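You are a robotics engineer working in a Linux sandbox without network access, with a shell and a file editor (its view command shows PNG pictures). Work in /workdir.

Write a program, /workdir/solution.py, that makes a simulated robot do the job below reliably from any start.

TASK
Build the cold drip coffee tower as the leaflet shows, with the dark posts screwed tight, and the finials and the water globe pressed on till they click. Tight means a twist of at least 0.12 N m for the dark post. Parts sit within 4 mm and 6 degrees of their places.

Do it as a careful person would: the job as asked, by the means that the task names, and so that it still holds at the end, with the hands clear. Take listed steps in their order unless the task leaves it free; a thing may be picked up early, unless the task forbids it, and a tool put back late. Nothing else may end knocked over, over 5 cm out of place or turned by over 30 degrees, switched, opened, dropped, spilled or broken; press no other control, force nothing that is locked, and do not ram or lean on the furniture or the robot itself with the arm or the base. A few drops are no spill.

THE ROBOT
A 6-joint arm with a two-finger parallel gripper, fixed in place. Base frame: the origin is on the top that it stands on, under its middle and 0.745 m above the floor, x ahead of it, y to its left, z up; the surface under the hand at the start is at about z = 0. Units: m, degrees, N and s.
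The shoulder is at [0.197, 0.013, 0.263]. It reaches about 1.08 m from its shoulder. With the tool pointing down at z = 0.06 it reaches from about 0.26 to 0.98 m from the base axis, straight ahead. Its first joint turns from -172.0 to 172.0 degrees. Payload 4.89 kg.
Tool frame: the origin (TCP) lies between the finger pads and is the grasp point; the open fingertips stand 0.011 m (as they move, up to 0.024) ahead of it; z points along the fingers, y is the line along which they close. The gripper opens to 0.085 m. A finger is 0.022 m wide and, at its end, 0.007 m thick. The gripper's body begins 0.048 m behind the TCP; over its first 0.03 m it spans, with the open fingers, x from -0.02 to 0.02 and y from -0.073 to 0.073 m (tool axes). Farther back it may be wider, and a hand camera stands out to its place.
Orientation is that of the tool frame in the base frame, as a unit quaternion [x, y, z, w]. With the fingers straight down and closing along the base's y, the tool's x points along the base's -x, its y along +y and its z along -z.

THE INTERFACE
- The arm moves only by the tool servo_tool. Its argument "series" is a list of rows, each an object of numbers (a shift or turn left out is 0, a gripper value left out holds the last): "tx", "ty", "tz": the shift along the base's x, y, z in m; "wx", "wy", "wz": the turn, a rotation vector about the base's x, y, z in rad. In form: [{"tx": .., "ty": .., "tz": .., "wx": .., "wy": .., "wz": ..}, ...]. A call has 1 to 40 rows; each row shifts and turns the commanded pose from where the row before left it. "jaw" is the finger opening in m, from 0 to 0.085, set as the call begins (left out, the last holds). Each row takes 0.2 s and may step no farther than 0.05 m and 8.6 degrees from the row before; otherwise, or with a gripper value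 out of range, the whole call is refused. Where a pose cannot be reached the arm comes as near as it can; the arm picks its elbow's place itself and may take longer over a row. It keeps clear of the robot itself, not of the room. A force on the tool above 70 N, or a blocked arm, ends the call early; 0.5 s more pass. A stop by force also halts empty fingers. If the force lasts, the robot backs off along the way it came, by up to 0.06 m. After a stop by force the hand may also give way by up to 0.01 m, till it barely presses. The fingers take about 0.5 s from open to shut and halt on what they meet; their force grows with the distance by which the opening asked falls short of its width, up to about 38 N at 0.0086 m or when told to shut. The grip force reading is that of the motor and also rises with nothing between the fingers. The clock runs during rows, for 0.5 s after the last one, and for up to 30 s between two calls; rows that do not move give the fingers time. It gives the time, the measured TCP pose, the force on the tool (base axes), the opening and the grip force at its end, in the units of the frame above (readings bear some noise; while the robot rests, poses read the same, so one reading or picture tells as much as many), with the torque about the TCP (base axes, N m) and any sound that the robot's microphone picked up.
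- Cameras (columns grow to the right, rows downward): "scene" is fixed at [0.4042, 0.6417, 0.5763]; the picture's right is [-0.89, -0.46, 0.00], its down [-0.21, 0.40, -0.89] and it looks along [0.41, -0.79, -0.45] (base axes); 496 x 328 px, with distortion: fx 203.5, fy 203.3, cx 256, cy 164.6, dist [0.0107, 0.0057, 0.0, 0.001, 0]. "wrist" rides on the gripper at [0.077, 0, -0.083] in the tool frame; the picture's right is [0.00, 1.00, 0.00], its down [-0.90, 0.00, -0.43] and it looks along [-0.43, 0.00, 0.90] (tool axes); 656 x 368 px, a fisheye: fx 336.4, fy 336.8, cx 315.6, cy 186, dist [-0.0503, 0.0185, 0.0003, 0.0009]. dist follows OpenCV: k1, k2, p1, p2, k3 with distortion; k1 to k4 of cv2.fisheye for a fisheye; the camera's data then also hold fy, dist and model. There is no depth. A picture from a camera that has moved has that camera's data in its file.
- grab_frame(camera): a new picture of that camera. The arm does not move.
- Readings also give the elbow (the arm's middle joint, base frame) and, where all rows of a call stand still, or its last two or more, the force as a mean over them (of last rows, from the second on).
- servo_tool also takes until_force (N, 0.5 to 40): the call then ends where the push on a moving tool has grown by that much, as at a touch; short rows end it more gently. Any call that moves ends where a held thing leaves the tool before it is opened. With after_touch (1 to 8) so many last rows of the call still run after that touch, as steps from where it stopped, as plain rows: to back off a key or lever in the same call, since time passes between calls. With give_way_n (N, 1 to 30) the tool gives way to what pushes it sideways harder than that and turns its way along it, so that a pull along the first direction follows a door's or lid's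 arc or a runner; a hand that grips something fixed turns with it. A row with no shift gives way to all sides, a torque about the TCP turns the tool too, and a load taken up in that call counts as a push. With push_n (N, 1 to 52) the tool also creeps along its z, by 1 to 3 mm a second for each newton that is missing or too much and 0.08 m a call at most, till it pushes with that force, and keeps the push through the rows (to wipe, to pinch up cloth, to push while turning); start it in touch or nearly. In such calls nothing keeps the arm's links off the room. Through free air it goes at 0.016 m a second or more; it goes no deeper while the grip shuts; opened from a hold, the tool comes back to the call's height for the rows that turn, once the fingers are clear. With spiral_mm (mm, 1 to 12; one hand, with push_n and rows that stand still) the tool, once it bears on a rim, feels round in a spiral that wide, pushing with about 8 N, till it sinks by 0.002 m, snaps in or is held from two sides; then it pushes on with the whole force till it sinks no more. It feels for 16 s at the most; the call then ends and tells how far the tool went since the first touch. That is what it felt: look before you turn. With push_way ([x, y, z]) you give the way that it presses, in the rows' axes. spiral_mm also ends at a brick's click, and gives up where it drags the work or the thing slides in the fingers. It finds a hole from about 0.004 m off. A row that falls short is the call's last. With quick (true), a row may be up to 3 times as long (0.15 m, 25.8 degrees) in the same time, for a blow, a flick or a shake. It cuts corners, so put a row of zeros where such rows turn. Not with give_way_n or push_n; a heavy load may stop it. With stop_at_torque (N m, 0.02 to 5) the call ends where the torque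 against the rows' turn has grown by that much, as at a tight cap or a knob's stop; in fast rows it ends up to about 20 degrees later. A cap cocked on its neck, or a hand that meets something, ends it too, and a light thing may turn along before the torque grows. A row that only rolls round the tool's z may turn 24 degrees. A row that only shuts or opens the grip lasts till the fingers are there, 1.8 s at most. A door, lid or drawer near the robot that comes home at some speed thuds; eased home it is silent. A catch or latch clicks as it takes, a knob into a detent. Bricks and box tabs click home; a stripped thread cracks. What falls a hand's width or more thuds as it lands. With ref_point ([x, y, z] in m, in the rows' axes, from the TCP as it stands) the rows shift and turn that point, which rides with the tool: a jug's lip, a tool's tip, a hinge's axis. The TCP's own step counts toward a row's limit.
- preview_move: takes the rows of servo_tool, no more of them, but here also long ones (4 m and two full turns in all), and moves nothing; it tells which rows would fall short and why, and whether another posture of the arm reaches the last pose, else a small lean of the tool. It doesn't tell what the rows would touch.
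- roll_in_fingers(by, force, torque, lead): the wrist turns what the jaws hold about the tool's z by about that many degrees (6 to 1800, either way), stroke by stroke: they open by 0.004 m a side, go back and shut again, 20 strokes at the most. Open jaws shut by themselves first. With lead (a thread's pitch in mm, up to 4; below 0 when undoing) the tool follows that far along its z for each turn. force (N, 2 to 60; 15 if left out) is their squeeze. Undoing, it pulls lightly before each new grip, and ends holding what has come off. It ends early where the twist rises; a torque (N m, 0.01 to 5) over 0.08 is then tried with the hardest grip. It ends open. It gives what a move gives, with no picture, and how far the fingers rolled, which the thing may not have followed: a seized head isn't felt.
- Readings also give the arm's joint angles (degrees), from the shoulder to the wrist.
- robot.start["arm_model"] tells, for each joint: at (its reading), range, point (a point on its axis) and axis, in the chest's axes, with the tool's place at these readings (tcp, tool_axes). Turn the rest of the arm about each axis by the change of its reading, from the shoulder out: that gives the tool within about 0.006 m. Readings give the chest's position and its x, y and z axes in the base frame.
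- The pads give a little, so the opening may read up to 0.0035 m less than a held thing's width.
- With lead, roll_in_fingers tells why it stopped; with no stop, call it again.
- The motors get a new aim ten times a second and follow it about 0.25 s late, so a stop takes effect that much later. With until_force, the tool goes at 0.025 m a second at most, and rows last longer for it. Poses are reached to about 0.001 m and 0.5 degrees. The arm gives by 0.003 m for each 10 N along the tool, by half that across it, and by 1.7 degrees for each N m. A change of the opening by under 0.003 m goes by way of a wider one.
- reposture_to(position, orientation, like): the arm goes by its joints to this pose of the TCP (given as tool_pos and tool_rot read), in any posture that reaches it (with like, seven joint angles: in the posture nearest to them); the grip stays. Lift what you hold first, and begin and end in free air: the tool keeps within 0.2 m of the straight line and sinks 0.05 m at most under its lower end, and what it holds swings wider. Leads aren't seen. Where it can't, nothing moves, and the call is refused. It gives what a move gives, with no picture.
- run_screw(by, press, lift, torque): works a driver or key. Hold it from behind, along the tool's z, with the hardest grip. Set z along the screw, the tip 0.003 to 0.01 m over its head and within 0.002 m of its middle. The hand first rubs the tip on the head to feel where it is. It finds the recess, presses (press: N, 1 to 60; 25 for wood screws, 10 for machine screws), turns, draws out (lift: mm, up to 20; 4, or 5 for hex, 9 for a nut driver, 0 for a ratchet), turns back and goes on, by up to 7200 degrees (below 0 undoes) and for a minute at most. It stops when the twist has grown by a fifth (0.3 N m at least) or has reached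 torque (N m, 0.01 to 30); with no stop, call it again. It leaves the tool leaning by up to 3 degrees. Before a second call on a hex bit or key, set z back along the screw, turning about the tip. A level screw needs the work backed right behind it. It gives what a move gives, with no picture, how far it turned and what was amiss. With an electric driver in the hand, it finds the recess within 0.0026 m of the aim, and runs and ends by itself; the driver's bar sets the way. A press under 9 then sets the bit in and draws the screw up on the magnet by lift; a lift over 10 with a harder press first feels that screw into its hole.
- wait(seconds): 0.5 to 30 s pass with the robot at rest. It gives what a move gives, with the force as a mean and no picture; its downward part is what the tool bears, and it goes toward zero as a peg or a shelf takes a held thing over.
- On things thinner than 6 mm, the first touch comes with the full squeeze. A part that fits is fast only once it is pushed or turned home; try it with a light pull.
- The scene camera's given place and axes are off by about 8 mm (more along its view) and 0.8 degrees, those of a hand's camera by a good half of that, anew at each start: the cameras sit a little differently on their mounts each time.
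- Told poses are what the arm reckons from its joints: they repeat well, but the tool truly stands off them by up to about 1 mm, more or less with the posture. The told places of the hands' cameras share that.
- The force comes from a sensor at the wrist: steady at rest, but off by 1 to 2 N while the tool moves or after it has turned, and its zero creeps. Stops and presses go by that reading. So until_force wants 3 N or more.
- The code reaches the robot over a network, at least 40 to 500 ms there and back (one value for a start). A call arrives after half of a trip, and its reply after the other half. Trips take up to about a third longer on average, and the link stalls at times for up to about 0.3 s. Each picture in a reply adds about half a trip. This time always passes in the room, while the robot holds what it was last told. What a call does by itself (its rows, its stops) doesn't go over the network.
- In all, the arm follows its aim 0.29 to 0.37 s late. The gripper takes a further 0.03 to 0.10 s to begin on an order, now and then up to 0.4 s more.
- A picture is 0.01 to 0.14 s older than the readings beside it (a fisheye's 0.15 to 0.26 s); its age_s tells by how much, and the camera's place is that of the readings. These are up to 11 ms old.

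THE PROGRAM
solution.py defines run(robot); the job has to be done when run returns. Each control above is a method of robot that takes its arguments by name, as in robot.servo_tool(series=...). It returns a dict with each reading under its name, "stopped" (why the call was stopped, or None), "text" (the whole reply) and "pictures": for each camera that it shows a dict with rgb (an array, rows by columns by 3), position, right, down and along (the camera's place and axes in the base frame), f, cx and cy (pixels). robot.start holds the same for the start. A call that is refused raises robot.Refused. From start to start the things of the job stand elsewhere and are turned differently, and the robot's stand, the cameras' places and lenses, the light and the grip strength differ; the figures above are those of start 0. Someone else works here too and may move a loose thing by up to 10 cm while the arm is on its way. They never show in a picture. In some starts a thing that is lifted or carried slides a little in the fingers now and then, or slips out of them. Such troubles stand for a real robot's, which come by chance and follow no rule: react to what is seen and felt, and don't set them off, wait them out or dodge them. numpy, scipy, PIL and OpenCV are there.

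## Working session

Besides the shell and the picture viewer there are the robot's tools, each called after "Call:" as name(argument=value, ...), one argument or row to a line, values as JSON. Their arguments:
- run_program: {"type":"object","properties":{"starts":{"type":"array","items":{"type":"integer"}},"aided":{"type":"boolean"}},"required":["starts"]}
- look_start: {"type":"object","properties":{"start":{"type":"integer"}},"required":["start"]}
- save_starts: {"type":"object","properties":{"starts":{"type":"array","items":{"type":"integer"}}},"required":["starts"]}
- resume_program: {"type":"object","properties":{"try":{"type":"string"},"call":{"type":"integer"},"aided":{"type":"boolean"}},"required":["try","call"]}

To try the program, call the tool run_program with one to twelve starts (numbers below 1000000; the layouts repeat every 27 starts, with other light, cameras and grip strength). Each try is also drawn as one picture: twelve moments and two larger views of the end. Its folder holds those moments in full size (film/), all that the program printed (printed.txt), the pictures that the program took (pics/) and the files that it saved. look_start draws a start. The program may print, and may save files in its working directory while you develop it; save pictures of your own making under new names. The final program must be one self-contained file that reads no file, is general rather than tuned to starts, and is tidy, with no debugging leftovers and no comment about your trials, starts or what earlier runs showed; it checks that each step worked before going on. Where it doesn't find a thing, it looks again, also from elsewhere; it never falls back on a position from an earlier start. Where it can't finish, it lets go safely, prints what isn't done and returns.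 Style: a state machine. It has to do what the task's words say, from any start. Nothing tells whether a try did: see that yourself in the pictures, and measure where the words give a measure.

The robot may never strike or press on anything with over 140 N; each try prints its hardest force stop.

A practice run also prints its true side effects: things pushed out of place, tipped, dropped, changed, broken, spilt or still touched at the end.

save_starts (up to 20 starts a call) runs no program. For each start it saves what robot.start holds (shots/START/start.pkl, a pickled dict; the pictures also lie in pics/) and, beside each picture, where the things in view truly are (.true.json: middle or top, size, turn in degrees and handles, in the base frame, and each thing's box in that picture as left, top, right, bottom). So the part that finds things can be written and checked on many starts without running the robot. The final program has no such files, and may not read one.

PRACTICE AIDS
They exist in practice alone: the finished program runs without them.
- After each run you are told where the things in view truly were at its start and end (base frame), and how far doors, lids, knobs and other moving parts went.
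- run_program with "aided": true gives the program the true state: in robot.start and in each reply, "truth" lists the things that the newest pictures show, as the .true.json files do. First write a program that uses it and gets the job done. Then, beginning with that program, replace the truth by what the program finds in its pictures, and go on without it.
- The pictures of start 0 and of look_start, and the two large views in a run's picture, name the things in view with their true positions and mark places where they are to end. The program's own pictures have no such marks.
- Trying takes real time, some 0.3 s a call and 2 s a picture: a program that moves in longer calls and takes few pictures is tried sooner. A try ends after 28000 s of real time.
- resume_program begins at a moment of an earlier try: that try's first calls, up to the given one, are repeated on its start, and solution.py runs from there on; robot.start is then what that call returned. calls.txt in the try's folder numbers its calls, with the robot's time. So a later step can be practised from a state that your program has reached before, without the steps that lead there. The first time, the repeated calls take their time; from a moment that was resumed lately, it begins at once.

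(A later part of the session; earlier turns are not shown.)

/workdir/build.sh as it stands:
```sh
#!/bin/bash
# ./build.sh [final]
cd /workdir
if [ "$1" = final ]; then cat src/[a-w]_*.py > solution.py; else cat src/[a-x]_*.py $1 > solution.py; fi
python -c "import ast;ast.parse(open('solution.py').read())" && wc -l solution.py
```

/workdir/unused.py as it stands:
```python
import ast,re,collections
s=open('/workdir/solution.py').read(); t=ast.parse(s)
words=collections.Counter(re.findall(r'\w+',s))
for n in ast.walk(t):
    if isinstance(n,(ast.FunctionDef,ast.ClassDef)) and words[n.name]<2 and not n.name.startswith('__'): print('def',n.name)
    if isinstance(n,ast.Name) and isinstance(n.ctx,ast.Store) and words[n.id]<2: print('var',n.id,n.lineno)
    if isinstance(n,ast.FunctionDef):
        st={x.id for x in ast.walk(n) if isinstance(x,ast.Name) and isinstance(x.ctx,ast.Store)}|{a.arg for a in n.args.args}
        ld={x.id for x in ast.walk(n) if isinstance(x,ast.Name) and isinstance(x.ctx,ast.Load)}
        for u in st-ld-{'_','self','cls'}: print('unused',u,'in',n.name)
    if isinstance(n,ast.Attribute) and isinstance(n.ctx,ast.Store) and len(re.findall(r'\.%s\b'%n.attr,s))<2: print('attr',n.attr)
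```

View /workdir/pics/m1.png

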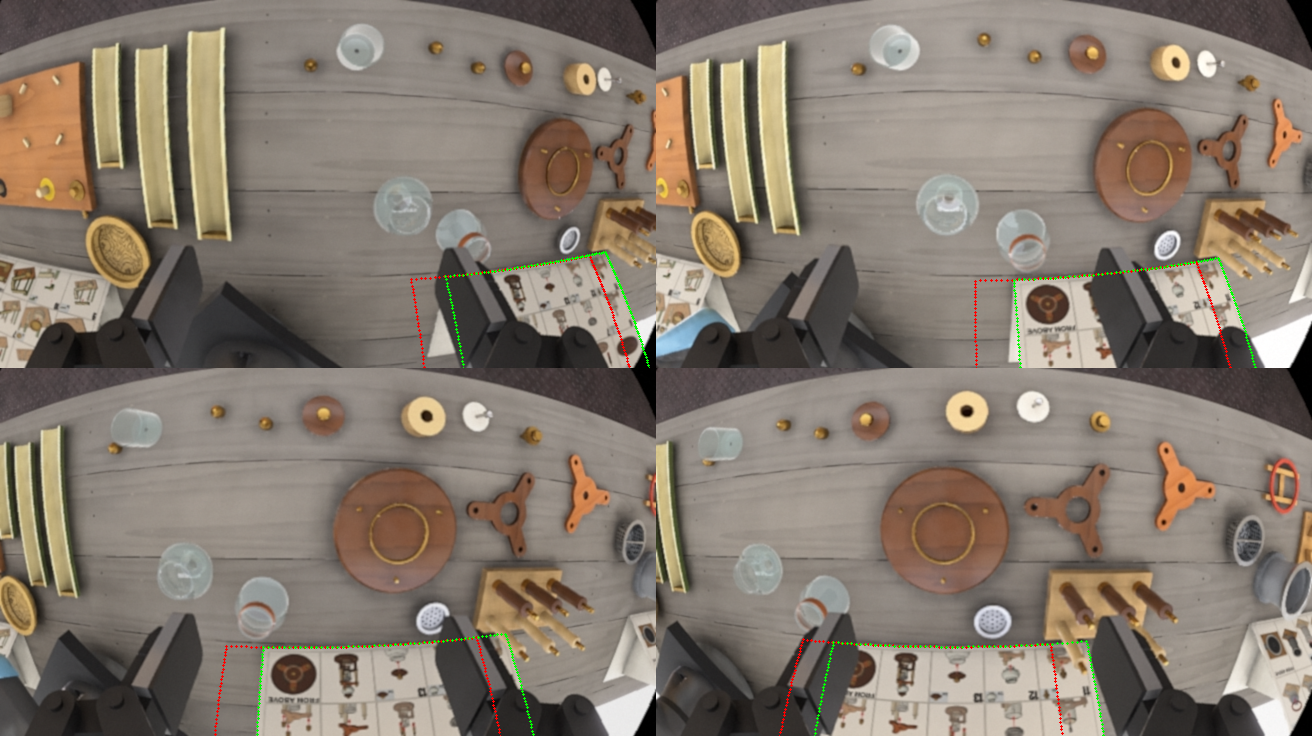

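```bash
cd /workdir && python unused.py; awk 'length>120{print FILENAME": "FNR}' src/[a-w]*.py; rm -rf keep/src_v8; cp -r src keep/src_v8; ./build.sh
```

```text
def calibrate
def inspect
def approach
def carry
def park
def set_down
def release
def check
def recover
unused s in first
2250 solution.py
```

Call:
run_program(
  starts=[124,125,126,127,128,129,130,131,132,133,134,135],
)

```text
start 124: the program ran to its end; ended at 1139 s after 547 calls; force stops 0; side effects: none; picture: runs/034_start124/film.png
truly, at the start (base frame, m): tower base middle [0.565, -0.131, 0.018], turned 137.0 degrees; pale post middle [0.698, -0.385, 0.082], turned 139.0 degrees; pale post middle [0.652, -0.346, 0.082], turned 139.0 degrees; pale post middle [0.607, -0.307, 0.082], turned 139.0 degrees; coffee carafe middle [0.459, 0.041, 0.041], turned 129.0 degrees; wide ring plate middle [0.794, -0.232, 0.005], turned 50.0 degrees; grounds glass middle [0.472, 0.265, 0.035], turned 9.0 degrees; ceramic filter middle [0.553, 0.078, 0.025], turned -102.0 degrees; drip dish middle [0.431, 0.176, 0.009], turned 35.0 degrees; valve plate middle [0.968, -0.285, 0.005], turned 146.0 degrees; drip valve middle [0.779, -0.059, 0.026], turned 160.0 degrees; globe lid middle [0.61, 0.144, 0.016], turned 128.0 degrees; dark post middle [0.737, -0.339, 0.079], turned 139.0 degrees; brass finial middle [0.241, 0.115, 0.013], turned -1.0 degrees; dark post middle [0.691, -0.3, 0.079], turned 139.0 degrees; brass finial middle [0.362, 0.115, 0.013], turned 32.0 degrees
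truly, at the end (base frame, m): tower base middle [0.565, -0.131, 0.018], turned 136.0 degrees; pale post middle [0.628, -0.147, 0.188], turned 165.0 degrees; pale post middle [0.521, -0.177, 0.188], turned -136.0 degrees; pale post middle [0.548, -0.07, 0.188], turned 104.0 degrees; coffee carafe middle [0.566, -0.132, 0.065], turned 126.0 degrees; wide ring plate middle [0.554, -0.143, 0.121], turned 136.0 degrees; grounds glass middle [0.566, -0.132, 0.153], turned -41.0 degrees; ceramic filter middle [0.566, -0.133, 0.155], turned -123.0 degrees; drip dish middle [0.566, -0.133, 0.19], turned -10.0 degrees; valve plate middle [0.582, -0.136, 0.235], turned -104.0 degrees; drip valve middle [0.566, -0.132, 0.236], turned 154.0 degrees; globe lid middle [0.567, -0.132, 0.338], turned 103.0 degrees; dark post middle [0.627, -0.147, 0.083], turned -107.0 degrees; brass finial middle [0.628, -0.147, 0.253], turned -55.0 degrees; dark post middle [0.521, -0.177, 0.083], turned 102.0 degrees; brass finial middle [0.548, -0.07, 0.253], turned -3.0 degrees
The tower is built.
real time 1225 cpu 50 calls 547 MB 391

start 125: the program ran to its end; ended at 1099 s after 530 calls; force stops 0; side effects: none; picture: runs/034_start125/film.png
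truly, at the start (base frame, m): tower base middle [0.651, -0.202, 0.018], turned -53.0 degrees; pale post middle [0.773, -0.455, 0.082], turned 138.0 degrees; pale post middle [0.728, -0.414, 0.082], turned 138.0 degrees; pale post middle [0.684, -0.374, 0.082], turned 138.0 degrees; coffee carafe middle [0.534, -0.084, 0.041], turned -159.0 degrees; wide ring plate middle [0.869, -0.267, 0.005], turned -121.0 degrees; grounds glass middle [0.601, 0.056, 0.035], turned 171.0 degrees; ceramic filter middle [0.698, 0.003, 0.025], turned 179.0 degrees; drip dish middle [0.478, 0.008, 0.009], turned 61.0 degrees; valve plate middle [1.011, -0.384, 0.005], turned -128.0 degrees; drip valve middle [0.913, -0.083, 0.026], turned 5.0 degrees; globe lid middle [0.366, 0.043, 0.016], turned -89.0 degrees; dark post middle [0.813, -0.41, 0.079], turned 138.0 degrees; brass finial middle [0.601, 0.148, 0.013], turned 80.0 degrees; dark post middle [0.769, -0.37, 0.079], turned 138.0 degrees; brass finial middle [0.753, -0.121, 0.013], turned -110.0 degrees
truly, at the end (base frame, m): tower base middle [0.651, -0.201, 0.018], turned -54.0 degrees; pale post middle [0.592, -0.175, 0.188], turned 142.0 degrees; pale post middle [0.702, -0.163, 0.188], turned -146.0 degrees; coffee carafe middle [0.65, -0.201, 0.065], turned -158.0 degrees; wide ring plate middle [0.652, -0.217, 0.121], turned -173.0 degrees; grounds glass middle [0.65, -0.2, 0.153], turned 147.0 degrees; ceramic filter middle [0.649, -0.2, 0.155], turned 155.0 degrees; drip dish middle [0.649, -0.2, 0.19], turned 47.0 degrees; valve plate middle [0.652, -0.217, 0.235], turned -173.0 degrees; drip valve middle [0.65, -0.2, 0.236], turned -10.0 degrees; globe lid middle [0.649, -0.2, 0.338], turned -102.0 degrees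; brass finial middle [0.592, -0.175, 0.253], turned 42.0 degrees; dark post middle [0.592, -0.176, 0.083], turned 110.0 degrees; brass finial middle [0.657, -0.265, 0.253], turned -123.0 degrees; dark post middle [0.702, -0.163, 0.083], turned -150.0 degrees; brass finial middle [0.702, -0.163, 0.253], turned 124.0 degrees
The tower is built.
real time 1173 cpu 52 calls 530 MB 391

start 126: the program ran to its end; ended at 1082 s after 532 calls; force stops 0; side effects: none; picture: runs/034_start126/film.png
truly, at the start (base frame, m): tower base middle [0.678, -0.156, 0.018], turned 130.0 degrees; pale post middle [0.787, -0.419, 0.082], turned 133.0 degrees; pale post middle [0.746, -0.375, 0.082], turned 133.0 degrees; pale post middle [0.705, -0.331, 0.082], turned 133.0 degrees; coffee carafe middle [0.482, -0.094, 0.041], turned 46.0 degrees; wide ring plate middle [0.902, -0.234, 0.005], turned -64.0 degrees; grounds glass middle [0.623, 0.103, 0.035], turned 114.0 degrees; ceramic filter middle [0.527, 0.13, 0.025], turned -135.0 degrees; drip dish middle [0.569, -0.036, 0.009], turned -28.0 degrees; valve plate middle [0.898, -0.489, 0.005], turned 142.0 degrees; drip valve middle [0.572, 0.165, 0.026], turned 119.0 degrees; globe lid middle [0.297, -0.116, 0.016], turned 133.0 degrees; dark post middle [0.831, -0.378, 0.079], turned 133.0 degrees; brass finial middle [0.555, 0.075, 0.013], turned -116.0 degrees; dark post middle [0.79, -0.334, 0.079], turned 133.0 degrees; dark post middle [0.75, -0.29, 0.079], turned 133.0 degrees
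truly, at the end (base frame, m): tower base middle [0.677, -0.156, 0.018], turned 129.0 degrees; pale post middle [0.737, -0.179, 0.188], turned 151.0 degrees; pale post middle [0.628, -0.196, 0.188], turned -149.0 degrees; pale post middle [0.667, -0.093, 0.188], turned 92.0 degrees; coffee carafe middle [0.677, -0.156, 0.065], turned 55.0 degrees; wide ring plate middle [0.693, -0.162, 0.121], turned -111.0 degrees; grounds glass middle [0.678, -0.156, 0.153], turned 80.0 degrees; drip dish middle [0.679, -0.156, 0.19], turned -39.0 degrees; valve plate middle [0.675, -0.139, 0.235], turned 9.0 degrees; drip valve middle [0.678, -0.155, 0.236], turned 100.0 degrees; globe lid middle [0.678, -0.153, 0.338], turned 151.0 degrees; dark post middle [0.737, -0.179, 0.083], turned 95.0 degrees; brass finial middle [0.667, -0.093, 0.253], turned -149.0 degrees; dark post middle [0.627, -0.196, 0.083], turned 102.0 degrees; brass finial middle [0.737, -0.178, 0.253], turned -106.0 degrees; dark post middle [0.667, -0.093, 0.083], turned 118.0 degrees
APPROACH: the finial is not seen as it was
The tower is built.
real time 1181 cpu 62 calls 532 MB 401

start 127: the program ran to its end; ended at 1213 s after 584 calls; force stops 0; side effects: none; picture: runs/034_start127/film.png
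truly, at the start (base frame, m): tower base middle [0.675, -0.173, 0.018], turned 135.0 degrees; pale post middle [0.771, -0.453, 0.082], turned 129.0 degrees; pale post middle [0.733, -0.407, 0.082], turned 129.0 degrees; pale post middle [0.695, -0.36, 0.082], turned 129.0 degrees; coffee carafe middle [0.52, -0.1, 0.041], turned 115.0 degrees; wide ring plate middle [0.84, -0.259, 0.005], turned -50.0 degrees; grounds glass middle [0.619, -0.033, 0.035], turned 72.0 degrees; ceramic filter middle [0.478, 0.005, 0.025], turned -150.0 degrees; drip dish middle [0.351, -0.068, 0.009], turned -8.0 degrees; valve plate middle [0.994, -0.389, 0.005], turned -120.0 degrees; globe lid middle [0.497, 0.151, 0.016], turned -91.0 degrees; dark post middle [0.818, -0.415, 0.079], turned 129.0 degrees; brass finial middle [0.629, 0.135, 0.013], turned -28.0 degrees; dark post middle [0.779, -0.369, 0.079], turned 129.0 degrees; brass finial middle [0.652, 0.039, 0.013], turned 179.0 degrees; dark post middle [0.741, -0.322, 0.079], turned 129.0 degrees
truly, at the end (base frame, m): tower base middle [0.675, -0.173, 0.018], turned 134.0 degrees; pale post middle [0.736, -0.191, 0.188], turned 152.0 degrees; pale post middle [0.628, -0.217, 0.188], turned -147.0 degrees; pale post middle [0.659, -0.11, 0.188], turned 94.0 degrees; coffee carafe middle [0.675, -0.173, 0.065], turned 128.0 degrees; wide ring plate middle [0.69, -0.178, 0.121], turned -106.0 degrees; grounds glass middle [0.675, -0.174, 0.153], turned 76.0 degrees; ceramic filter middle [0.675, -0.174, 0.155], turned -156.0 degrees; drip dish middle [0.675, -0.174, 0.19], turned 6.0 degrees; valve plate middle [0.69, -0.178, 0.235], turned -106.0 degrees; drip valve middle [0.675, -0.173, 0.236], turned 109.0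 degrees; globe lid middle [0.675, -0.174, 0.338], turned -117.0 degrees; dark post middle [0.736, -0.19, 0.083], turned 87.0 degrees; brass finial middle [0.659, -0.11, 0.253], turned -50.0 degrees; dark post middle [0.629, -0.217, 0.083], turned 97.0 degrees; brass finial middle [0.628, -0.217, 0.253], turned 163.0 degrees
CHECK: the valve is not seen as it was
The tower is built.
real time 1301 cpu 66 calls 584 MB 398

start 128: the program ran to its end; ended at 1172 s after 534 calls; force stops 0; side effects: none; picture: runs/034_start128/film.png
truly, at the start (base frame, m): tower base middle [0.575, -0.209, 0.018], turned 139.0 degrees; pale post middle [0.731, -0.492, 0.082], turned 132.0 degrees; pale post middle [0.691, -0.448, 0.082], turned 132.0 degrees; pale post middle [0.651, -0.403, 0.082], turned 132.0 degrees; coffee carafe middle [0.332, 0.175, 0.041], turned 76.0 degrees; wide ring plate middle [0.768, -0.271, 0.005], turned -45.0 degrees; grounds glass middle [0.633, -0.07, 0.035], turned 147.0 degrees; ceramic filter middle [0.443, -0.146, 0.025], turned -125.0 degrees; drip dish middle [0.403, -0.078, 0.009], turned -145.0 degrees; valve plate middle [0.89, -0.384, 0.005], turned 128.0 degrees; drip valve middle [0.459, -0.031, 0.026], turned -60.0 degrees; globe lid middle [0.581, -0.004, 0.016], turned 30.0 degrees; dark post middle [0.776, -0.451, 0.079], turned 132.0 degrees; brass finial middle [0.502, -0.101, 0.013], turned 177.0 degrees; dark post middle [0.735, -0.407, 0.079], turned 132.0 degrees; brass finial middle [0.448, 0.02, 0.013], turned -53.0 degrees
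truly, at the end (base frame, m): tower base middle [0.574, -0.209, 0.018], turned 139.0 degrees; pale post middle [0.636, -0.222, 0.188], turned 171.0 degrees; pale post middle [0.531, -0.258, 0.188], turned -129.0 degrees; pale post middle [0.553, -0.149, 0.188], turned 127.0 degrees; coffee carafe middle [0.574, -0.209, 0.065], turned 28.0 degrees; wide ring plate middle [0.568, -0.194, 0.121], turned 19.0 degrees; grounds glass middle [0.572, -0.209, 0.153], turned 126.0 degrees; ceramic filter middle [0.572, -0.21, 0.155], turned -117.0 degrees; drip dish middle [0.571, -0.209, 0.19], turned 153.0 degrees; valve plate middle [0.589, -0.212, 0.235], turned -101.0 degrees; drip valve middle [0.572, -0.209, 0.236], turned -81.0 degrees; globe lid middle [0.571, -0.209, 0.338], turned 9.0 degrees; dark post middle [0.637, -0.222, 0.083], turned -117.0 degrees; brass finial middle [0.531, -0.258, 0.253], turned 174.0 degrees; dark post middle [0.532, -0.258, 0.083], turned 91.0 degrees; brass finial middle [0.553, -0.149, 0.253], turned 17.0 degrees
The tower is built.
real time 1216 cpu 48 calls 534 MB 361

start 129: the program ran to its end; ended at 2187 s after 1020 calls; force stops 0; side effects: none; picture: runs/034_start129/film.png
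truly, at the start (base frame, m): tower base middle [0.675, -0.173, 0.018], turned 135.0 degrees; pale post middle [0.791, -0.433, 0.082], turned 151.0 degrees; pale post middle [0.738, -0.404, 0.082], turned 151.0 degrees; pale post middle [0.686, -0.375, 0.082], turned 151.0 degrees; coffee carafe middle [0.483, -0.049, 0.041], turned 2.0 degrees; wide ring plate middle [0.883, -0.242, 0.005], turned -107.0 degrees; grounds glass middle [0.518, -0.21, 0.035], turned -150.0 degrees; ceramic filter middle [0.607, 0.069, 0.025], turned -46.0 degrees; drip dish middle [0.772, 0.002, 0.009], turned -41.0 degrees; valve plate middle [1.025, -0.363, 0.005], turned 59.0 degrees; drip valve middle [0.684, 0.0, 0.026], turned -87.0 degrees; globe lid middle [0.485, 0.189, 0.016], turned 39.0 degrees; dark post middle [0.82, -0.38, 0.079], turned 151.0 degrees; brass finial middle [0.57, -0.079, 0.013], turned 27.0 degrees; dark post middle [0.767, -0.351, 0.079], turned 151.0 degrees; brass finial middle [0.401, 0.169, 0.013], turned -157.0 degrees
truly, at the end (base frame, m): tower base middle [0.674, -0.173, 0.018], turned 133.0 degrees; pale post middle [0.791, -0.433, 0.082], turned 151.0 degrees; pale post middle [0.739, -0.404, 0.082], turned 151.0 degrees; pale post middle [0.686, -0.375, 0.082], turned 151.0 degrees; coffee carafe middle [0.674, -0.174, 0.065], turned 5.0 degrees; wide ring plate middle [0.67, -0.158, 0.121], turned 13.0 degrees; grounds glass middle [0.716, -0.053, 0.025], turned -120.0 degrees; ceramic filter middle [0.687, -0.021, 0.014], turned 27.0 degrees; drip dish middle [0.772, 0.002, 0.009], turned -41.0 degrees; valve plate middle [0.566, 0.177, 0.005], turned 10.0 degrees; drip valve middle [0.537, 0.004, 0.012], turned -170.0 degrees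; globe lid middle [0.485, 0.189, 0.016], turned 39.0 degrees; dark post middle [0.735, -0.192, 0.083], turned -111.0 degrees; brass finial middle [0.57, -0.079, 0.013], turned 27.0 degrees; dark post middle [0.627, -0.217, 0.083], turned -160.0 degrees; brass finial middle [0.401, 0.169, 0.013], turned -157.0 degrees
CHECK: the filter is not in its seat
Not found: filter
APPROACH: the filter is not seen as it was
PUSH: the fingers met something on their way to the filter
APPROACH: the filter is not seen as it was
APPROACH: the filter is not seen as it was
APPROACH: the filter is not seen as it was
PUSH: the fingers met something on their way to the filter
GRASP: the fingers did not close on the filter as they should
GRASP: the fingers did not close on the filter as they should
APPROACH: the filter is not seen as it was
Not found: filter
PUSH: a move was stopped: it fell short
RECOVER: a move was stopped: it fell short
APPROACH: the filter is not seen as it was
CHECK: the filter is not seen as it was
DRAG: the fingers met something on their way to the filter
APPROACH: the filter is not seen as it was
Not done: filter, dish, pale post, pale post, pale post, valve plate, finial, finial, finial, valve, globe, lid
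real time 2070 cpu 380 calls 1020 MB 462

start 130: the program ran to its end; ended at 1319 s after 604 calls; force stops 0; side effects: none; picture: runs/034_start130/film.png
truly, at the start (base frame, m): tower base middle [0.671, -0.177, 0.018], turned 138.0 degrees; pale post middle [0.761, -0.445, 0.082], turned 123.0 degrees; pale post middle [0.728, -0.395, 0.082], turned 123.0 degrees; pale post middle [0.695, -0.344, 0.082], turned 123.0 degrees; coffee carafe middle [0.433, -0.007, 0.041], turned 98.0 degrees; wide ring plate middle [0.855, -0.265, 0.005], turned -43.0 degrees; grounds glass middle [0.616, 0.066, 0.035], turned -23.0 degrees; ceramic filter middle [0.74, -0.014, 0.025], turned 12.0 degrees; drip dish middle [0.464, 0.226, 0.009], turned -36.0 degrees; valve plate middle [1.002, -0.381, 0.005], turned -53.0 degrees; drip valve middle [0.641, -0.016, 0.026], turned 124.0 degrees; globe lid middle [0.501, 0.129, 0.016], turned 66.0 degrees; dark post middle [0.811, -0.412, 0.079], turned 123.0 degrees; brass finial middle [0.499, -0.075, 0.013], turned 97.0 degrees; dark post middle [0.778, -0.362, 0.079], turned 123.0 degrees; brass finial middle [0.59, 0.18, 0.013], turned 59.0 degrees
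truly, at the end (base frame, m): tower base middle [0.669, -0.177, 0.018], turned 138.0 degrees; pale post middle [0.731, -0.191, 0.188], turned 149.0 degrees; pale post middle [0.625, -0.224, 0.188], turned -148.0 degrees; pale post middle [0.649, -0.116, 0.188], turned 89.0 degrees; coffee carafe middle [0.669, -0.178, 0.065], turned 106.0 degrees; wide ring plate middle [0.685, -0.181, 0.121], turned -102.0 degrees; grounds glass middle [0.669, -0.178, 0.153], turned -35.0 degrees; ceramic filter middle [0.67, -0.179, 0.155], turned -9.0 degrees; drip dish middle [0.669, -0.179, 0.19], turned -99.0 degrees; valve plate middle [0.685, -0.181, 0.235], turned -103.0 degrees; drip valve middle [0.668, -0.178, 0.236], turned 153.0 degrees; globe lid middle [0.669, -0.179, 0.338], turned 34.0 degrees; dark post middle [0.731, -0.191, 0.083], turned 95.0 degrees; brass finial middle [0.649, -0.116, 0.253], turned 102.0 degrees; dark post middle [0.626, -0.224, 0.083], turned 106.0 degrees; brass finial middle [0.625, -0.224, 0.253], turned 30.0 degrees
APPROACH: the glass is not seen as it was
The tower is built.
real time 1352 cpu 62 calls 604 MB 401

start 131: the program ran to its end; ended at 1192 s after 537 calls; force stops 0; side effects: none; picture: runs/034_start131/film.png
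truly, at the start (base frame, m): tower base middle [0.64, -0.138, 0.018], turned 135.0 degrees; pale post middle [0.75, -0.445, 0.082], turned 135.0 degrees; pale post middle [0.707, -0.403, 0.082], turned 135.0 degrees; pale post middle [0.665, -0.36, 0.082], turned 135.0 degrees; coffee carafe middle [0.431, -0.081, 0.041], turned -53.0 degrees; wide ring plate middle [0.784, -0.234, 0.005], turned 44.0 degrees; grounds glass middle [0.493, 0.223, 0.035], turned 26.0 degrees; ceramic filter middle [0.848, -0.098, 0.025], turned -98.0 degrees; drip dish middle [0.595, -0.281, 0.009], turned 47.0 degrees; valve plate middle [0.956, -0.323, 0.005], turned -13.0 degrees; drip valve middle [0.895, -0.171, 0.026], turned 35.0 degrees; globe lid middle [0.677, 0.046, 0.016], turned 113.0 degrees; dark post middle [0.792, -0.403, 0.079], turned 135.0 degrees; brass finial middle [0.582, 0.154, 0.013], turned 1.0 degrees; dark post middle [0.75, -0.36, 0.079], turned 135.0 degrees; brass finial middle [0.435, 0.251, 0.013], turned -153.0 degrees
truly, at the end (base frame, m): tower base middle [0.639, -0.137, 0.018], turned 135.0 degrees; pale post middle [0.702, -0.153, 0.188], turned 160.0 degrees; pale post middle [0.594, -0.183, 0.188], turned -142.0 degrees; pale post middle [0.623, -0.075, 0.188], turned 100.0 degrees; coffee carafe middle [0.639, -0.137, 0.065], turned -37.0 degrees; wide ring plate middle [0.635, -0.122, 0.121], turned 16.0 degrees; grounds glass middle [0.64, -0.137, 0.153], turned -8.0 degrees; ceramic filter middle [0.641, -0.136, 0.155], turned -102.0 degrees; drip dish middle [0.64, -0.137, 0.19], turned 22.0 degrees; valve plate middle [0.628, -0.148, 0.235], turned 135.0 degrees; drip valve middle [0.639, -0.136, 0.236], turned 48.0 degrees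; globe lid middle [0.64, -0.136, 0.338], turned 98.0 degrees; dark post middle [0.701, -0.154, 0.083], turned -110.0 degrees; brass finial middle [0.594, -0.183, 0.253], turned -52.0 degrees; dark post middle [0.594, -0.183, 0.083], turned 100.0 degrees; brass finial middle [0.623, -0.075, 0.253], turned 152.0 degrees
APPROACH: the finial is not seen as it was
The tower is built.
real time 1270 cpu 58 calls 537 MB 402

start 132: the program ran to its end; ended at 1185 s after 583 calls; force stops 0; side effects: none; picture: runs/034_start132/film.png
truly, at the start (base frame, m): tower base middle [0.662, -0.16, 0.018], turned 135.0 degrees; pale post middle [0.829, -0.5, 0.082], turned 131.0 degrees; pale post middle [0.79, -0.455, 0.082], turned 131.0 degrees; pale post middle [0.751, -0.409, 0.082], turned 131.0 degrees; coffee carafe middle [0.395, 0.061, 0.041], turned -96.0 degrees; wide ring plate middle [0.884, -0.272, 0.005], turned -46.0 degrees; grounds glass middle [0.723, 0.006, 0.035], turned -127.0 degrees; ceramic filter middle [0.503, 0.26, 0.025], turned 148.0 degrees; drip dish middle [0.489, 0.123, 0.009], turned 135.0 degrees; valve plate middle [1.005, -0.4, 0.005], turned 39.0 degrees; drip valve middle [0.875, -0.102, 0.026], turned -158.0 degrees; globe lid middle [0.486, -0.125, 0.016], turned -82.0 degrees; dark post middle [0.875, -0.461, 0.079], turned 131.0 degrees; brass finial middle [0.639, 0.001, 0.013], turned 96.0 degrees; dark post middle [0.836, -0.415, 0.079], turned 131.0 degrees; brass finial middle [0.43, 0.198, 0.013], turned -28.0 degrees
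truly, at the end (base frame, m): tower base middle [0.659, -0.16, 0.018], turned 132.0 degrees; pale post middle [0.719, -0.18, 0.188], turned 174.0 degrees; pale post middle [0.611, -0.202, 0.188], turned -148.0 degrees; pale post middle [0.646, -0.098, 0.188], turned 92.0 degrees; coffee carafe middle [0.659, -0.16, 0.065], turned -104.0 degrees; wide ring plate middle [0.656, -0.145, 0.121], turned 12.0 degrees; grounds glass middle [0.659, -0.161, 0.153], turned -165.0 degrees; ceramic filter middle [0.66, -0.161, 0.155], turned 101.0 degrees; drip dish middle [0.659, -0.161, 0.19], turned 107.0 degrees; valve plate middle [0.647, -0.171, 0.235], turned 132.0 degrees; drip valve middle [0.66, -0.161, 0.236], turned -146.0 degrees; globe lid middle [0.659, -0.161, 0.338], turned -81.0 degrees; dark post middle [0.72, -0.18, 0.083], turned -147.0 degrees; brass finial middle [0.719, -0.18, 0.253], turned 119.0 degrees; dark post middle [0.611, -0.203, 0.083], turned 99.0 degrees; brass finial middle [0.611, -0.202, 0.253], turned -165.0 degrees
CARRY: the glass is not in the fingers
The tower is built.
real time 1240 cpu 63 calls 583 MB 402

start 133: the program ran to its end; ended at 1070 s after 522 calls; force stops 0; side effects: none; picture: runs/034_start133/film.png
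truly, at the start (base frame, m): tower base middle [0.642, -0.214, 0.018], turned -136.0 degrees; pale post middle [0.768, -0.451, 0.082], turned 116.0 degrees; pale post middle [0.742, -0.397, 0.082], turned 116.0 degrees; pale post middle [0.716, -0.343, 0.082], turned 116.0 degrees; coffee carafe middle [0.558, -0.056, 0.041], turned -110.0 degrees; wide ring plate middle [0.862, -0.257, 0.005], turned -46.0 degrees; grounds glass middle [0.705, 0.014, 0.035], turned -168.0 degrees; ceramic filter middle [0.718, -0.096, 0.025], turned 132.0 degrees; drip dish middle [0.466, 0.002, 0.009], turned 62.0 degrees; valve plate middle [1.017, -0.322, 0.005], turned 48.0 degrees; drip valve middle [0.596, 0.035, 0.026], turned -38.0 degrees; globe lid middle [0.55, 0.163, 0.016], turned 56.0 degrees; dark post middle [0.822, -0.425, 0.079], turned 116.0 degrees; brass finial middle [0.51, 0.266, 0.013], turned 55.0 degrees; dark post middle [0.796, -0.371, 0.079], turned 116.0 degrees; brass finial middle [0.66, -0.034, 0.013], turned 44.0 degrees
truly, at the end (base frame, m): tower base middle [0.641, -0.215, 0.018], turned -136.0 degrees; pale post middle [0.685, -0.262, 0.188], turned 111.0 degrees; pale post middle [0.659, -0.154, 0.188], turned 58.0 degrees; pale post middle [0.579, -0.23, 0.188], turned 150.0 degrees; coffee carafe middle [0.641, -0.215, 0.065], turned -136.0 degrees; wide ring plate middle [0.652, -0.227, 0.121], turned -136.0 degrees; grounds glass middle [0.641, -0.216, 0.153], turned 165.0 degrees; ceramic filter middle [0.641, -0.217, 0.155], turned -154.0 degrees; drip dish middle [0.641, -0.217, 0.19], turned 42.0 degrees; valve plate middle [0.652, -0.227, 0.235], turned -136.0 degrees; drip valve middle [0.64, -0.216, 0.236], turned -74.0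 degrees; globe lid middle [0.64, -0.216, 0.338], turned 21.0 degrees; dark post middle [0.686, -0.261, 0.083], turned 77.0 degrees; brass finial middle [0.659, -0.154, 0.253], turned -3.0 degrees; dark post middle [0.579, -0.23, 0.083], turned 99.0 degrees; brass finial middle [0.579, -0.23, 0.253], turned 31.0 degrees
The tower is built.
real time 1155 cpu 49 calls 522 MB 393

start 134: the program ran to its end; ended at 1174 s after 552 calls; force stops 0; side effects: none; picture: runs/034_start134/film.png
truly, at the start (base frame, m): tower base middle [0.675, -0.173, 0.018], turned 135.0 degrees; pale post middle [0.82, -0.497, 0.082], turned 135.0 degrees; pale post middle [0.778, -0.454, 0.082], turned 135.0 degrees; pale post middle [0.735, -0.411, 0.082], turned 135.0 degrees; coffee carafe middle [0.488, -0.068, 0.041], turned -162.0 degrees; wide ring plate middle [0.874, -0.236, 0.005], turned -45.0 degrees; grounds glass middle [0.58, -0.028, 0.035], turned -133.0 degrees; ceramic filter middle [0.701, 0.01, 0.025], turned -156.0 degrees; drip dish middle [0.517, 0.048, 0.009], turned -54.0 degrees; valve plate middle [1.005, -0.354, 0.005], turned -91.0 degrees; drip valve middle [0.908, -0.133, 0.026], turned 83.0 degrees; globe lid middle [0.452, 0.119, 0.016], turned -42.0 degrees; dark post middle [0.862, -0.454, 0.079], turned 135.0 degrees; brass finial middle [0.634, 0.093, 0.013], turned -125.0 degrees; dark post middle [0.82, -0.412, 0.079], turned 135.0 degrees; brass finial middle [0.407, 0.016, 0.013], turned -2.0 degrees
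truly, at the end (base frame, m): tower base middle [0.674, -0.173, 0.018], turned 134.0 degrees; pale post middle [0.735, -0.19, 0.188], turned 158.0 degrees; pale post middle [0.628, -0.217, 0.188], turned -142.0 degrees; pale post middle [0.658, -0.111, 0.188], turned 99.0 degrees; coffee carafe middle [0.674, -0.173, 0.065], turned -149.0 degrees; wide ring plate middle [0.67, -0.157, 0.121], turned 14.0 degrees; grounds glass middle [0.675, -0.172, 0.153], turned -137.0 degrees; ceramic filter middle [0.676, -0.171, 0.155], turned -171.0 degrees; drip dish middle [0.675, -0.173, 0.19], turned -49.0 degrees; valve plate middle [0.689, -0.177, 0.235], turned -106.0 degrees; drip valve middle [0.674, -0.172, 0.236], turned 96.0 degrees; globe lid middle [0.673, -0.172, 0.338], turned -69.0 degrees; dark post middle [0.735, -0.191, 0.083], turned 94.0 degrees; brass finial middle [0.628, -0.217, 0.253], turned -133.0 degrees; dark post middle [0.628, -0.217, 0.083], turned 98.0 degrees; brass finial middle [0.658, -0.111, 0.253], turned -7.0 degrees
The tower is built.
real time 1253 cpu 52 calls 552 MB 391

start 135: the program ran to its end; ended at 1074 s after 501 calls; force stops 0; side effects: none; picture: runs/034_start135/film.png
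truly, at the start (base frame, m): tower base middle [0.637, -0.17, 0.018], turned 131.0 degrees; pale post middle [0.784, -0.477, 0.082], turned 132.0 degrees; pale post middle [0.744, -0.433, 0.082], turned 132.0 degrees; pale post middle [0.704, -0.388, 0.082], turned 132.0 degrees; coffee carafe middle [0.469, -0.108, 0.041], turned 132.0 degrees; wide ring plate middle [0.853, -0.229, 0.005], turned -147.0 degrees; grounds glass middle [0.482, 0.256, 0.035], turned 124.0 degrees; ceramic filter middle [0.606, 0.015, 0.025], turned -88.0 degrees; drip dish middle [0.505, 0.025, 0.009], turned 139.0 degrees; valve plate middle [1.033, -0.357, 0.005], turned 57.0 degrees; drip valve middle [0.9, -0.423, 0.026], turned -46.0 degrees; globe lid middle [0.481, 0.133, 0.016], turned 115.0 degrees; dark post middle [0.829, -0.437, 0.079], turned 132.0 degrees; brass finial middle [0.61, 0.096, 0.013], turned 144.0 degrees; dark post middle [0.788, -0.392, 0.079], turned 132.0 degrees; brass finial middle [0.704, 0.063, 0.013], turned -138.0 degrees
truly, at the end (base frame, m): tower base middle [0.636, -0.17, 0.018], turned 131.0 degrees; pale post middle [0.696, -0.191, 0.188], turned 152.0 degrees; pale post middle [0.587, -0.211, 0.188], turned -148.0 degrees; pale post middle [0.624, -0.106, 0.188], turned 91.0 degrees; coffee carafe middle [0.635, -0.169, 0.065], turned 82.0 degrees; wide ring plate middle [0.65, -0.175, 0.121], turned -109.0 degrees; grounds glass middle [0.634, -0.17, 0.153], turned 94.0 degrees; ceramic filter middle [0.633, -0.17, 0.155], turned -108.0 degrees; drip dish middle [0.633, -0.169, 0.19], turned 160.0 degrees; valve plate middle [0.632, -0.153, 0.235], turned 11.0 degrees; drip valve middle [0.634, -0.169, 0.236], turned -126.0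 degrees; globe lid middle [0.633, -0.169, 0.338], turned 86.0 degrees; dark post middle [0.696, -0.191, 0.083], turned 82.0 degrees; brass finial middle [0.624, -0.106, 0.253], turned 93.0 degrees; dark post middle [0.587, -0.211, 0.083], turned 93.0 degrees; brass finial middle [0.696, -0.191, 0.253], turned -156.0 degrees
The tower is built.
real time 1181 cpu 51 calls 501 MB 361
```

```bash
cd /workdir; grep -n "== step" runs/034_start129/log.txt | cut -c1-170 | head -20; awk '/== step 5/{f=1} f' runs/034_start129/log.txt | head -70 | cut -c1-230
```

```text
5:== step 0 valve plate [1.041 -0.372 0.000] tilt 18 skew 0 spot [0.570 0.160 0.000] lean 0  call 31 t 42.6
15:== step 0 dark post [0.716 -0.323 0.020] tilt -0 skew 0   call 54 t 100.6
32:== step 1 dark post [0.769 -0.352 0.020] tilt -0 skew 0   call 90 t 255.8
49:== step 2 dark post [0.821 -0.381 0.020] tilt -0 skew 0   call 125 t 408.6
66:== step 3 carafe [0.484 -0.049 0.000] tilt -0 skew 0   call 156 t 559.8
79:== step 4 ring plate [0.869 -0.237 0.000] tilt -0 skew 0   call 179 t 593.2
93:== step 5 glass [0.519 -0.210 0.000] tilt -8 skew 0   call 205 t 635.4
106:== step 6 filter [0.609 0.069 0.000] tilt -0 skew 0   call 228 t 666.9
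140:== step 6 valve [0.678 -0.001 0.002] tilt -68 skew 0 spot [0.540 -0.020 0.001] lean 68 LYING 68 call 336 t 871.1
150:== step 6 filter [0.702 -0.033 0.024] tilt 180 skew 0 spot [0.693 -0.009 0.024] lean 116 LYING 116 call 359 t 927.4
161:== step 6 filter [0.702 -0.032 0.024] tilt -105 skew 0 spot [0.686 -0.038 0.024] lean 117 LYING 117 call 395 t 985.0
169:== step 6 filter [0.685 -0.043 0.024] tilt -105 skew 0 spot [0.700 -0.038 0.024] lean 117 LYING 117 call 407 t 1016.1
177:== step 6 filter [0.698 -0.042 0.024] tilt -105 skew 0 spot [0.683 -0.047 0.024] lean 117 LYING 117 call 420 t 1038.4
191:== step 6 filter [0.695 -0.044 0.025] tilt -168 skew 0 spot [0.689 -0.020 0.025] lean 120 LYING 120 call 472 t 1128.2
204:== step 6 filter [0.768 0.002 0.015] tilt 6 skew 0 spot [0.690 0.055 0.000] lean 0 LYING 6 call 521 t 1229.1
215:== step 6 filter [0.696 -0.044 0.025] tilt -168 skew 0 spot [0.689 -0.020 0.025] lean 120 LYING 120 call 555 t 1289.8
228:== step 6 filter [0.696 -0.044 0.025] tilt 100 skew 0 spot [0.705 -0.015 0.025] lean 120 LYING 120 call 603 t 1387.2
242:== step 6 filter [0.768 0.002 0.013] tilt -0 skew 0   call 662 t 1496.8
255:== step 6 filter [0.772 -0.004 0.013] tilt -0 skew 0   call 704 t 1568.7
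268:== step 6 filter [0.697 -0.045 0.027] tilt -168 skew 0 spot [0.693 -0.021 0.027] lean 126 LYING 126 call 745 t 1640.1
== step 5 glass [0.519 -0.210 0.000] tilt -8 skew 0   call 205 t 635.4
    fit v35 glass x1 dof2 score 0.91 n290 d[0.3 0.4 0.0] r[0.0 0.0 0.0] 
    fit v35 glass x1 dof2 score 0.91 n290 d[0.3 0.4 0.0] r[0.0 0.0 0.0] 
    feel 6 from [-0.1 -0.1 38.0] to [0.1 -0.1 0.2] F [0.4, 0.9, -0.7] w 0.0736
    fit v36 glass x1 dof2 score 0.89 n208 d[-0.1 -0.3 0.0] r[0.0 0.0 0.0] 
    gripped 0.052 44.5 load [-7.7 1.2 69.3]
   AIM call 218 t 654.8
    held v37 match 0.84 -> 0.84 [-0.0 0.0 0.0] lean 0.0 
    fit v37 base x6 dof3 score 0.70 n465 d[0.1 -0.0 0.0] r[0.0 0.0 0.3] 
    fit v37 ring plate x1 dof3 score 0.61 n169 d[-0.0 -0.1 0.0] r[0.0 0.0 -0.1] 
    feel 5 from [0.3 -0.3 16.4] to [0.0 0.0 5.3] F [-0.2, -0.4, 0.0] w 0.052
    fit v38 base x6 dof3 score 0.70 n502 d[0.1 -0.2 0.0] r[0.0 0.0 -0.2] 
    fit v38 glass x1 dof3 score 0.87 n290 d[0.5 -1.0 0.2] r[0.0 0.0 0.0] 
== step 6 filter [0.609 0.069 0.000] tilt -0 skew 0   call 228 t 666.9
    fit v39 filter x1 dof2 score 0.89 n145 d[-0.3 0.2 0.0] r[0.0 0.0 0.0] 
    fit v39 filter x1 dof2 score 0.89 n145 d[-0.4 0.2 0.0] r[0.0 0.0 0.0] 
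    feel 6 from [0.4 -0.6 38.4] to [0.9 -0.4 -0.5] F [-0.1, 0.0, -0.6] w 0.0319
    fit v40 filter x1 dof2 score 0.80 n108 d[0.2 -0.5 0.0] r[0.0 0.0 0.0] 
    gripped 0.01 45.2 load [1.4 1.0 61.2]
   AIM call 242 t 689.1
    SLID v41 match 0.72 -> 0.75 [0.0 0.0 2.2] lean 0.0 
    fit v41 base x6 dof3 score 0.68 n501 d[-0.2 0.6 0.0] r[0.0 0.0 0.2] 
    fit v41 glass x1 dof2 score 0.85 n155 d[0.4 -1.1 0.0] r[0.0 0.0 0.0] 
    feel 5 from [-0.2 -0.2 66.0] to [0.1 -0.2 3.0] F [-0.4, 0.2, 0.8] w 0.01
    fit v42 base x7 dof3 score 0.67 n504 d[-0.0 -0.3 0.0] r[0.0 0.0 -0.0] 
    fit v42 filter x1 dof3 score 0.12 n144 d[1.0 0.1 0.3] r[0.0 0.0 0.0] 
    fit v43 base x7 dof3 score 0.57 n2481 d[-0.2 0.5 0.0] r[0.0 0.0 -0.4] 
    fit v43 filter x1 dof3 score 0.04 n585 d[-0.3 -0.1 -0.0] r[0.0 0.0 0.0] 
CHECK: the filter is not in its seat
   RECOVER call 265 t 728.4
   SURVEY call 266 t 730.6
    fit v47 base x6 dof3 score 0.61 n3605 d[0.3 -0.1 0.0] r[0.0 0.0 0.0] 
   found 12 of 12 [('filter', 0.82)] [('filter', '[0.772 -0.004 0.038]', 0, -30, 0.82)] mount [-0.7 0.3 -6.3] [-0.2 0.3 0.5]
   INSPECT call 283 t 759.0
   found 11 of 12 [] [] mount [-0.7 0.3 -6.3] [-0.2 0.3 0.5]
   INSPECT call 295 t 783.7
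   ! servo_tool thud None  [0.4, -0.2, -0.1] 0.0852
   found 11 of 12 [] [] mount [-0.7 0.3 -6.3] [-0.2 0.3 0.5]
   INSPECT call 308 t 815.1
Not found: filter
   RECOVER call 308 t 815.1
   SURVEY call 309 t 823.5
    fit v60 base x6 dof3 score 0.69 n2174 d[0.4 -0.1 0.0] r[0.0 0.0 0.1] 
   found 12 of 12 [('filter', 0.81)] [('valve', '[0.659 0.012 0.012]', 66, 145, 1.13), ('filter', '[0.714 -0.040 0.031]', 52, -58, 0.81)] mount [-0.7 0.3 -6.3] [-0.2 0.3 0.5]
   INSPECT call 324 t 841.6
   found 12 of 12 [('filter', 0.86)] [('valve', '[0.658 0.013 0.012]', 68, 144, 1.12), ('filter', '[0.694 -0.012 0.013]', 116, 110, 0.86)] mount [-0.7 0.3 -6.3] [-0.2 0.3 0.5]
   INSPECT call 336 t 871.1
== step 6 valve [0.678 -0.001 0.002] tilt -68 skew 0 spot [0.540 -0.020 0.001] lean 68 LYING 68 call 336 t 871.1
    fit v69 valve x1 dof3 score 0.74 n124 d[-0.2 0.6 0.0] r[0.0 0.0 0.6] 
    fit v69 valve x1 dof3 score 0.74 n124 d[-0.2 0.6 0.0] r[0.0 0.0 0.7] 
    feel 6 from [-0.5 -0.1 38.0] to [-0.2 -0.0 0.7] F [0.3, 0.1, 0.3] w 0.036
    fit v70 valve x1 dof3 score 0.75 n97 d[0.1 0.5 0.0] r[0.0 0.0 0.1] 
    gripped 0.0281 45.1 load [-39.0 1.3 34.3]
    held v71 match 0.66 -> 0.66 [-0.0 0.0 0.0] lean 0.0 
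    feel 4 from [-0.4 0.2 27.1] to [0.2 -0.1 5.5] F [-0.4, -0.1, 0.2] w 0.0276
    fit v72 valve x1 dof3 score 0.67 n124 d[1.0 -1.9 0.0] r[0.0 0.0 2.5] 
    fit v72 valve x1 dof3 score 0.67 n125 d[1.0 -1.9 0.0] r[0.0 0.0 2.6] 
== step 6 filter [0.702 -0.033 0.024] tilt 180 skew 0 spot [0.693 -0.009 0.024] lean 116 LYING 116 call 359 t 927.4
    fit v73 filter x1 dof3 score 0.25 n122 d[3.3 0.5 0.0] r[0.0 0.0 5.1] 
    fit v73 filter x1 dof3 score 0.26 n122 d[3.7 0.9 0.0] r[0.0 0.0 7.0] 
APPROACH: the filter is not seen as it was
   RECOVER call 365 t 939.2
   SURVEY call 366 t 941.1
    fit v74 base x6 dof3 score 0.67 n3552 d[-0.1 -0.4 0.0] r[0.0 0.0 -0.1] 
   found 12 of 12 [] [('valve', '[0.538 0.004 0.011]', 68, 93, 1.12), ('filter', '[0.695 -0.014 0.013]', 121, 109, 0.96)] mount [-0.7 0.3 -6.3] [-0.2 0.3 0.5]
   INSPECT call 383 t 961.6
   found 12 of 12 [('filter', 0.82)] [('valve', '[0.538 0.004 0.011]', 68, 93, 1.12), ('filter', '[0.694 -0.012 0.013]', 117, 111, 0.82)] mount [-0.7 0.3 -6.3] [-0.2 0.3 0.5]
   INSPECT call 395 t 985.0
== step 6 filter [0.702 -0.032 0.024] tilt -105 skew 0 spot [0.686 -0.038 0.024] lean 117 LYING 117 call 395 t 985.0
    fit v83 filter x1 dof3 score 0.56 n140 d[-0.8 0.7 0.0] r[0.0 0.0 0.4] 
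```

```bash
cd /workdir && python vw.py 034_start129 41 42 43 44 45 46 raw && ls -la pics/m1.png
```

```text
-rw-r--r-- 1 agent agent 3767283 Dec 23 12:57 pics/m1.png
```

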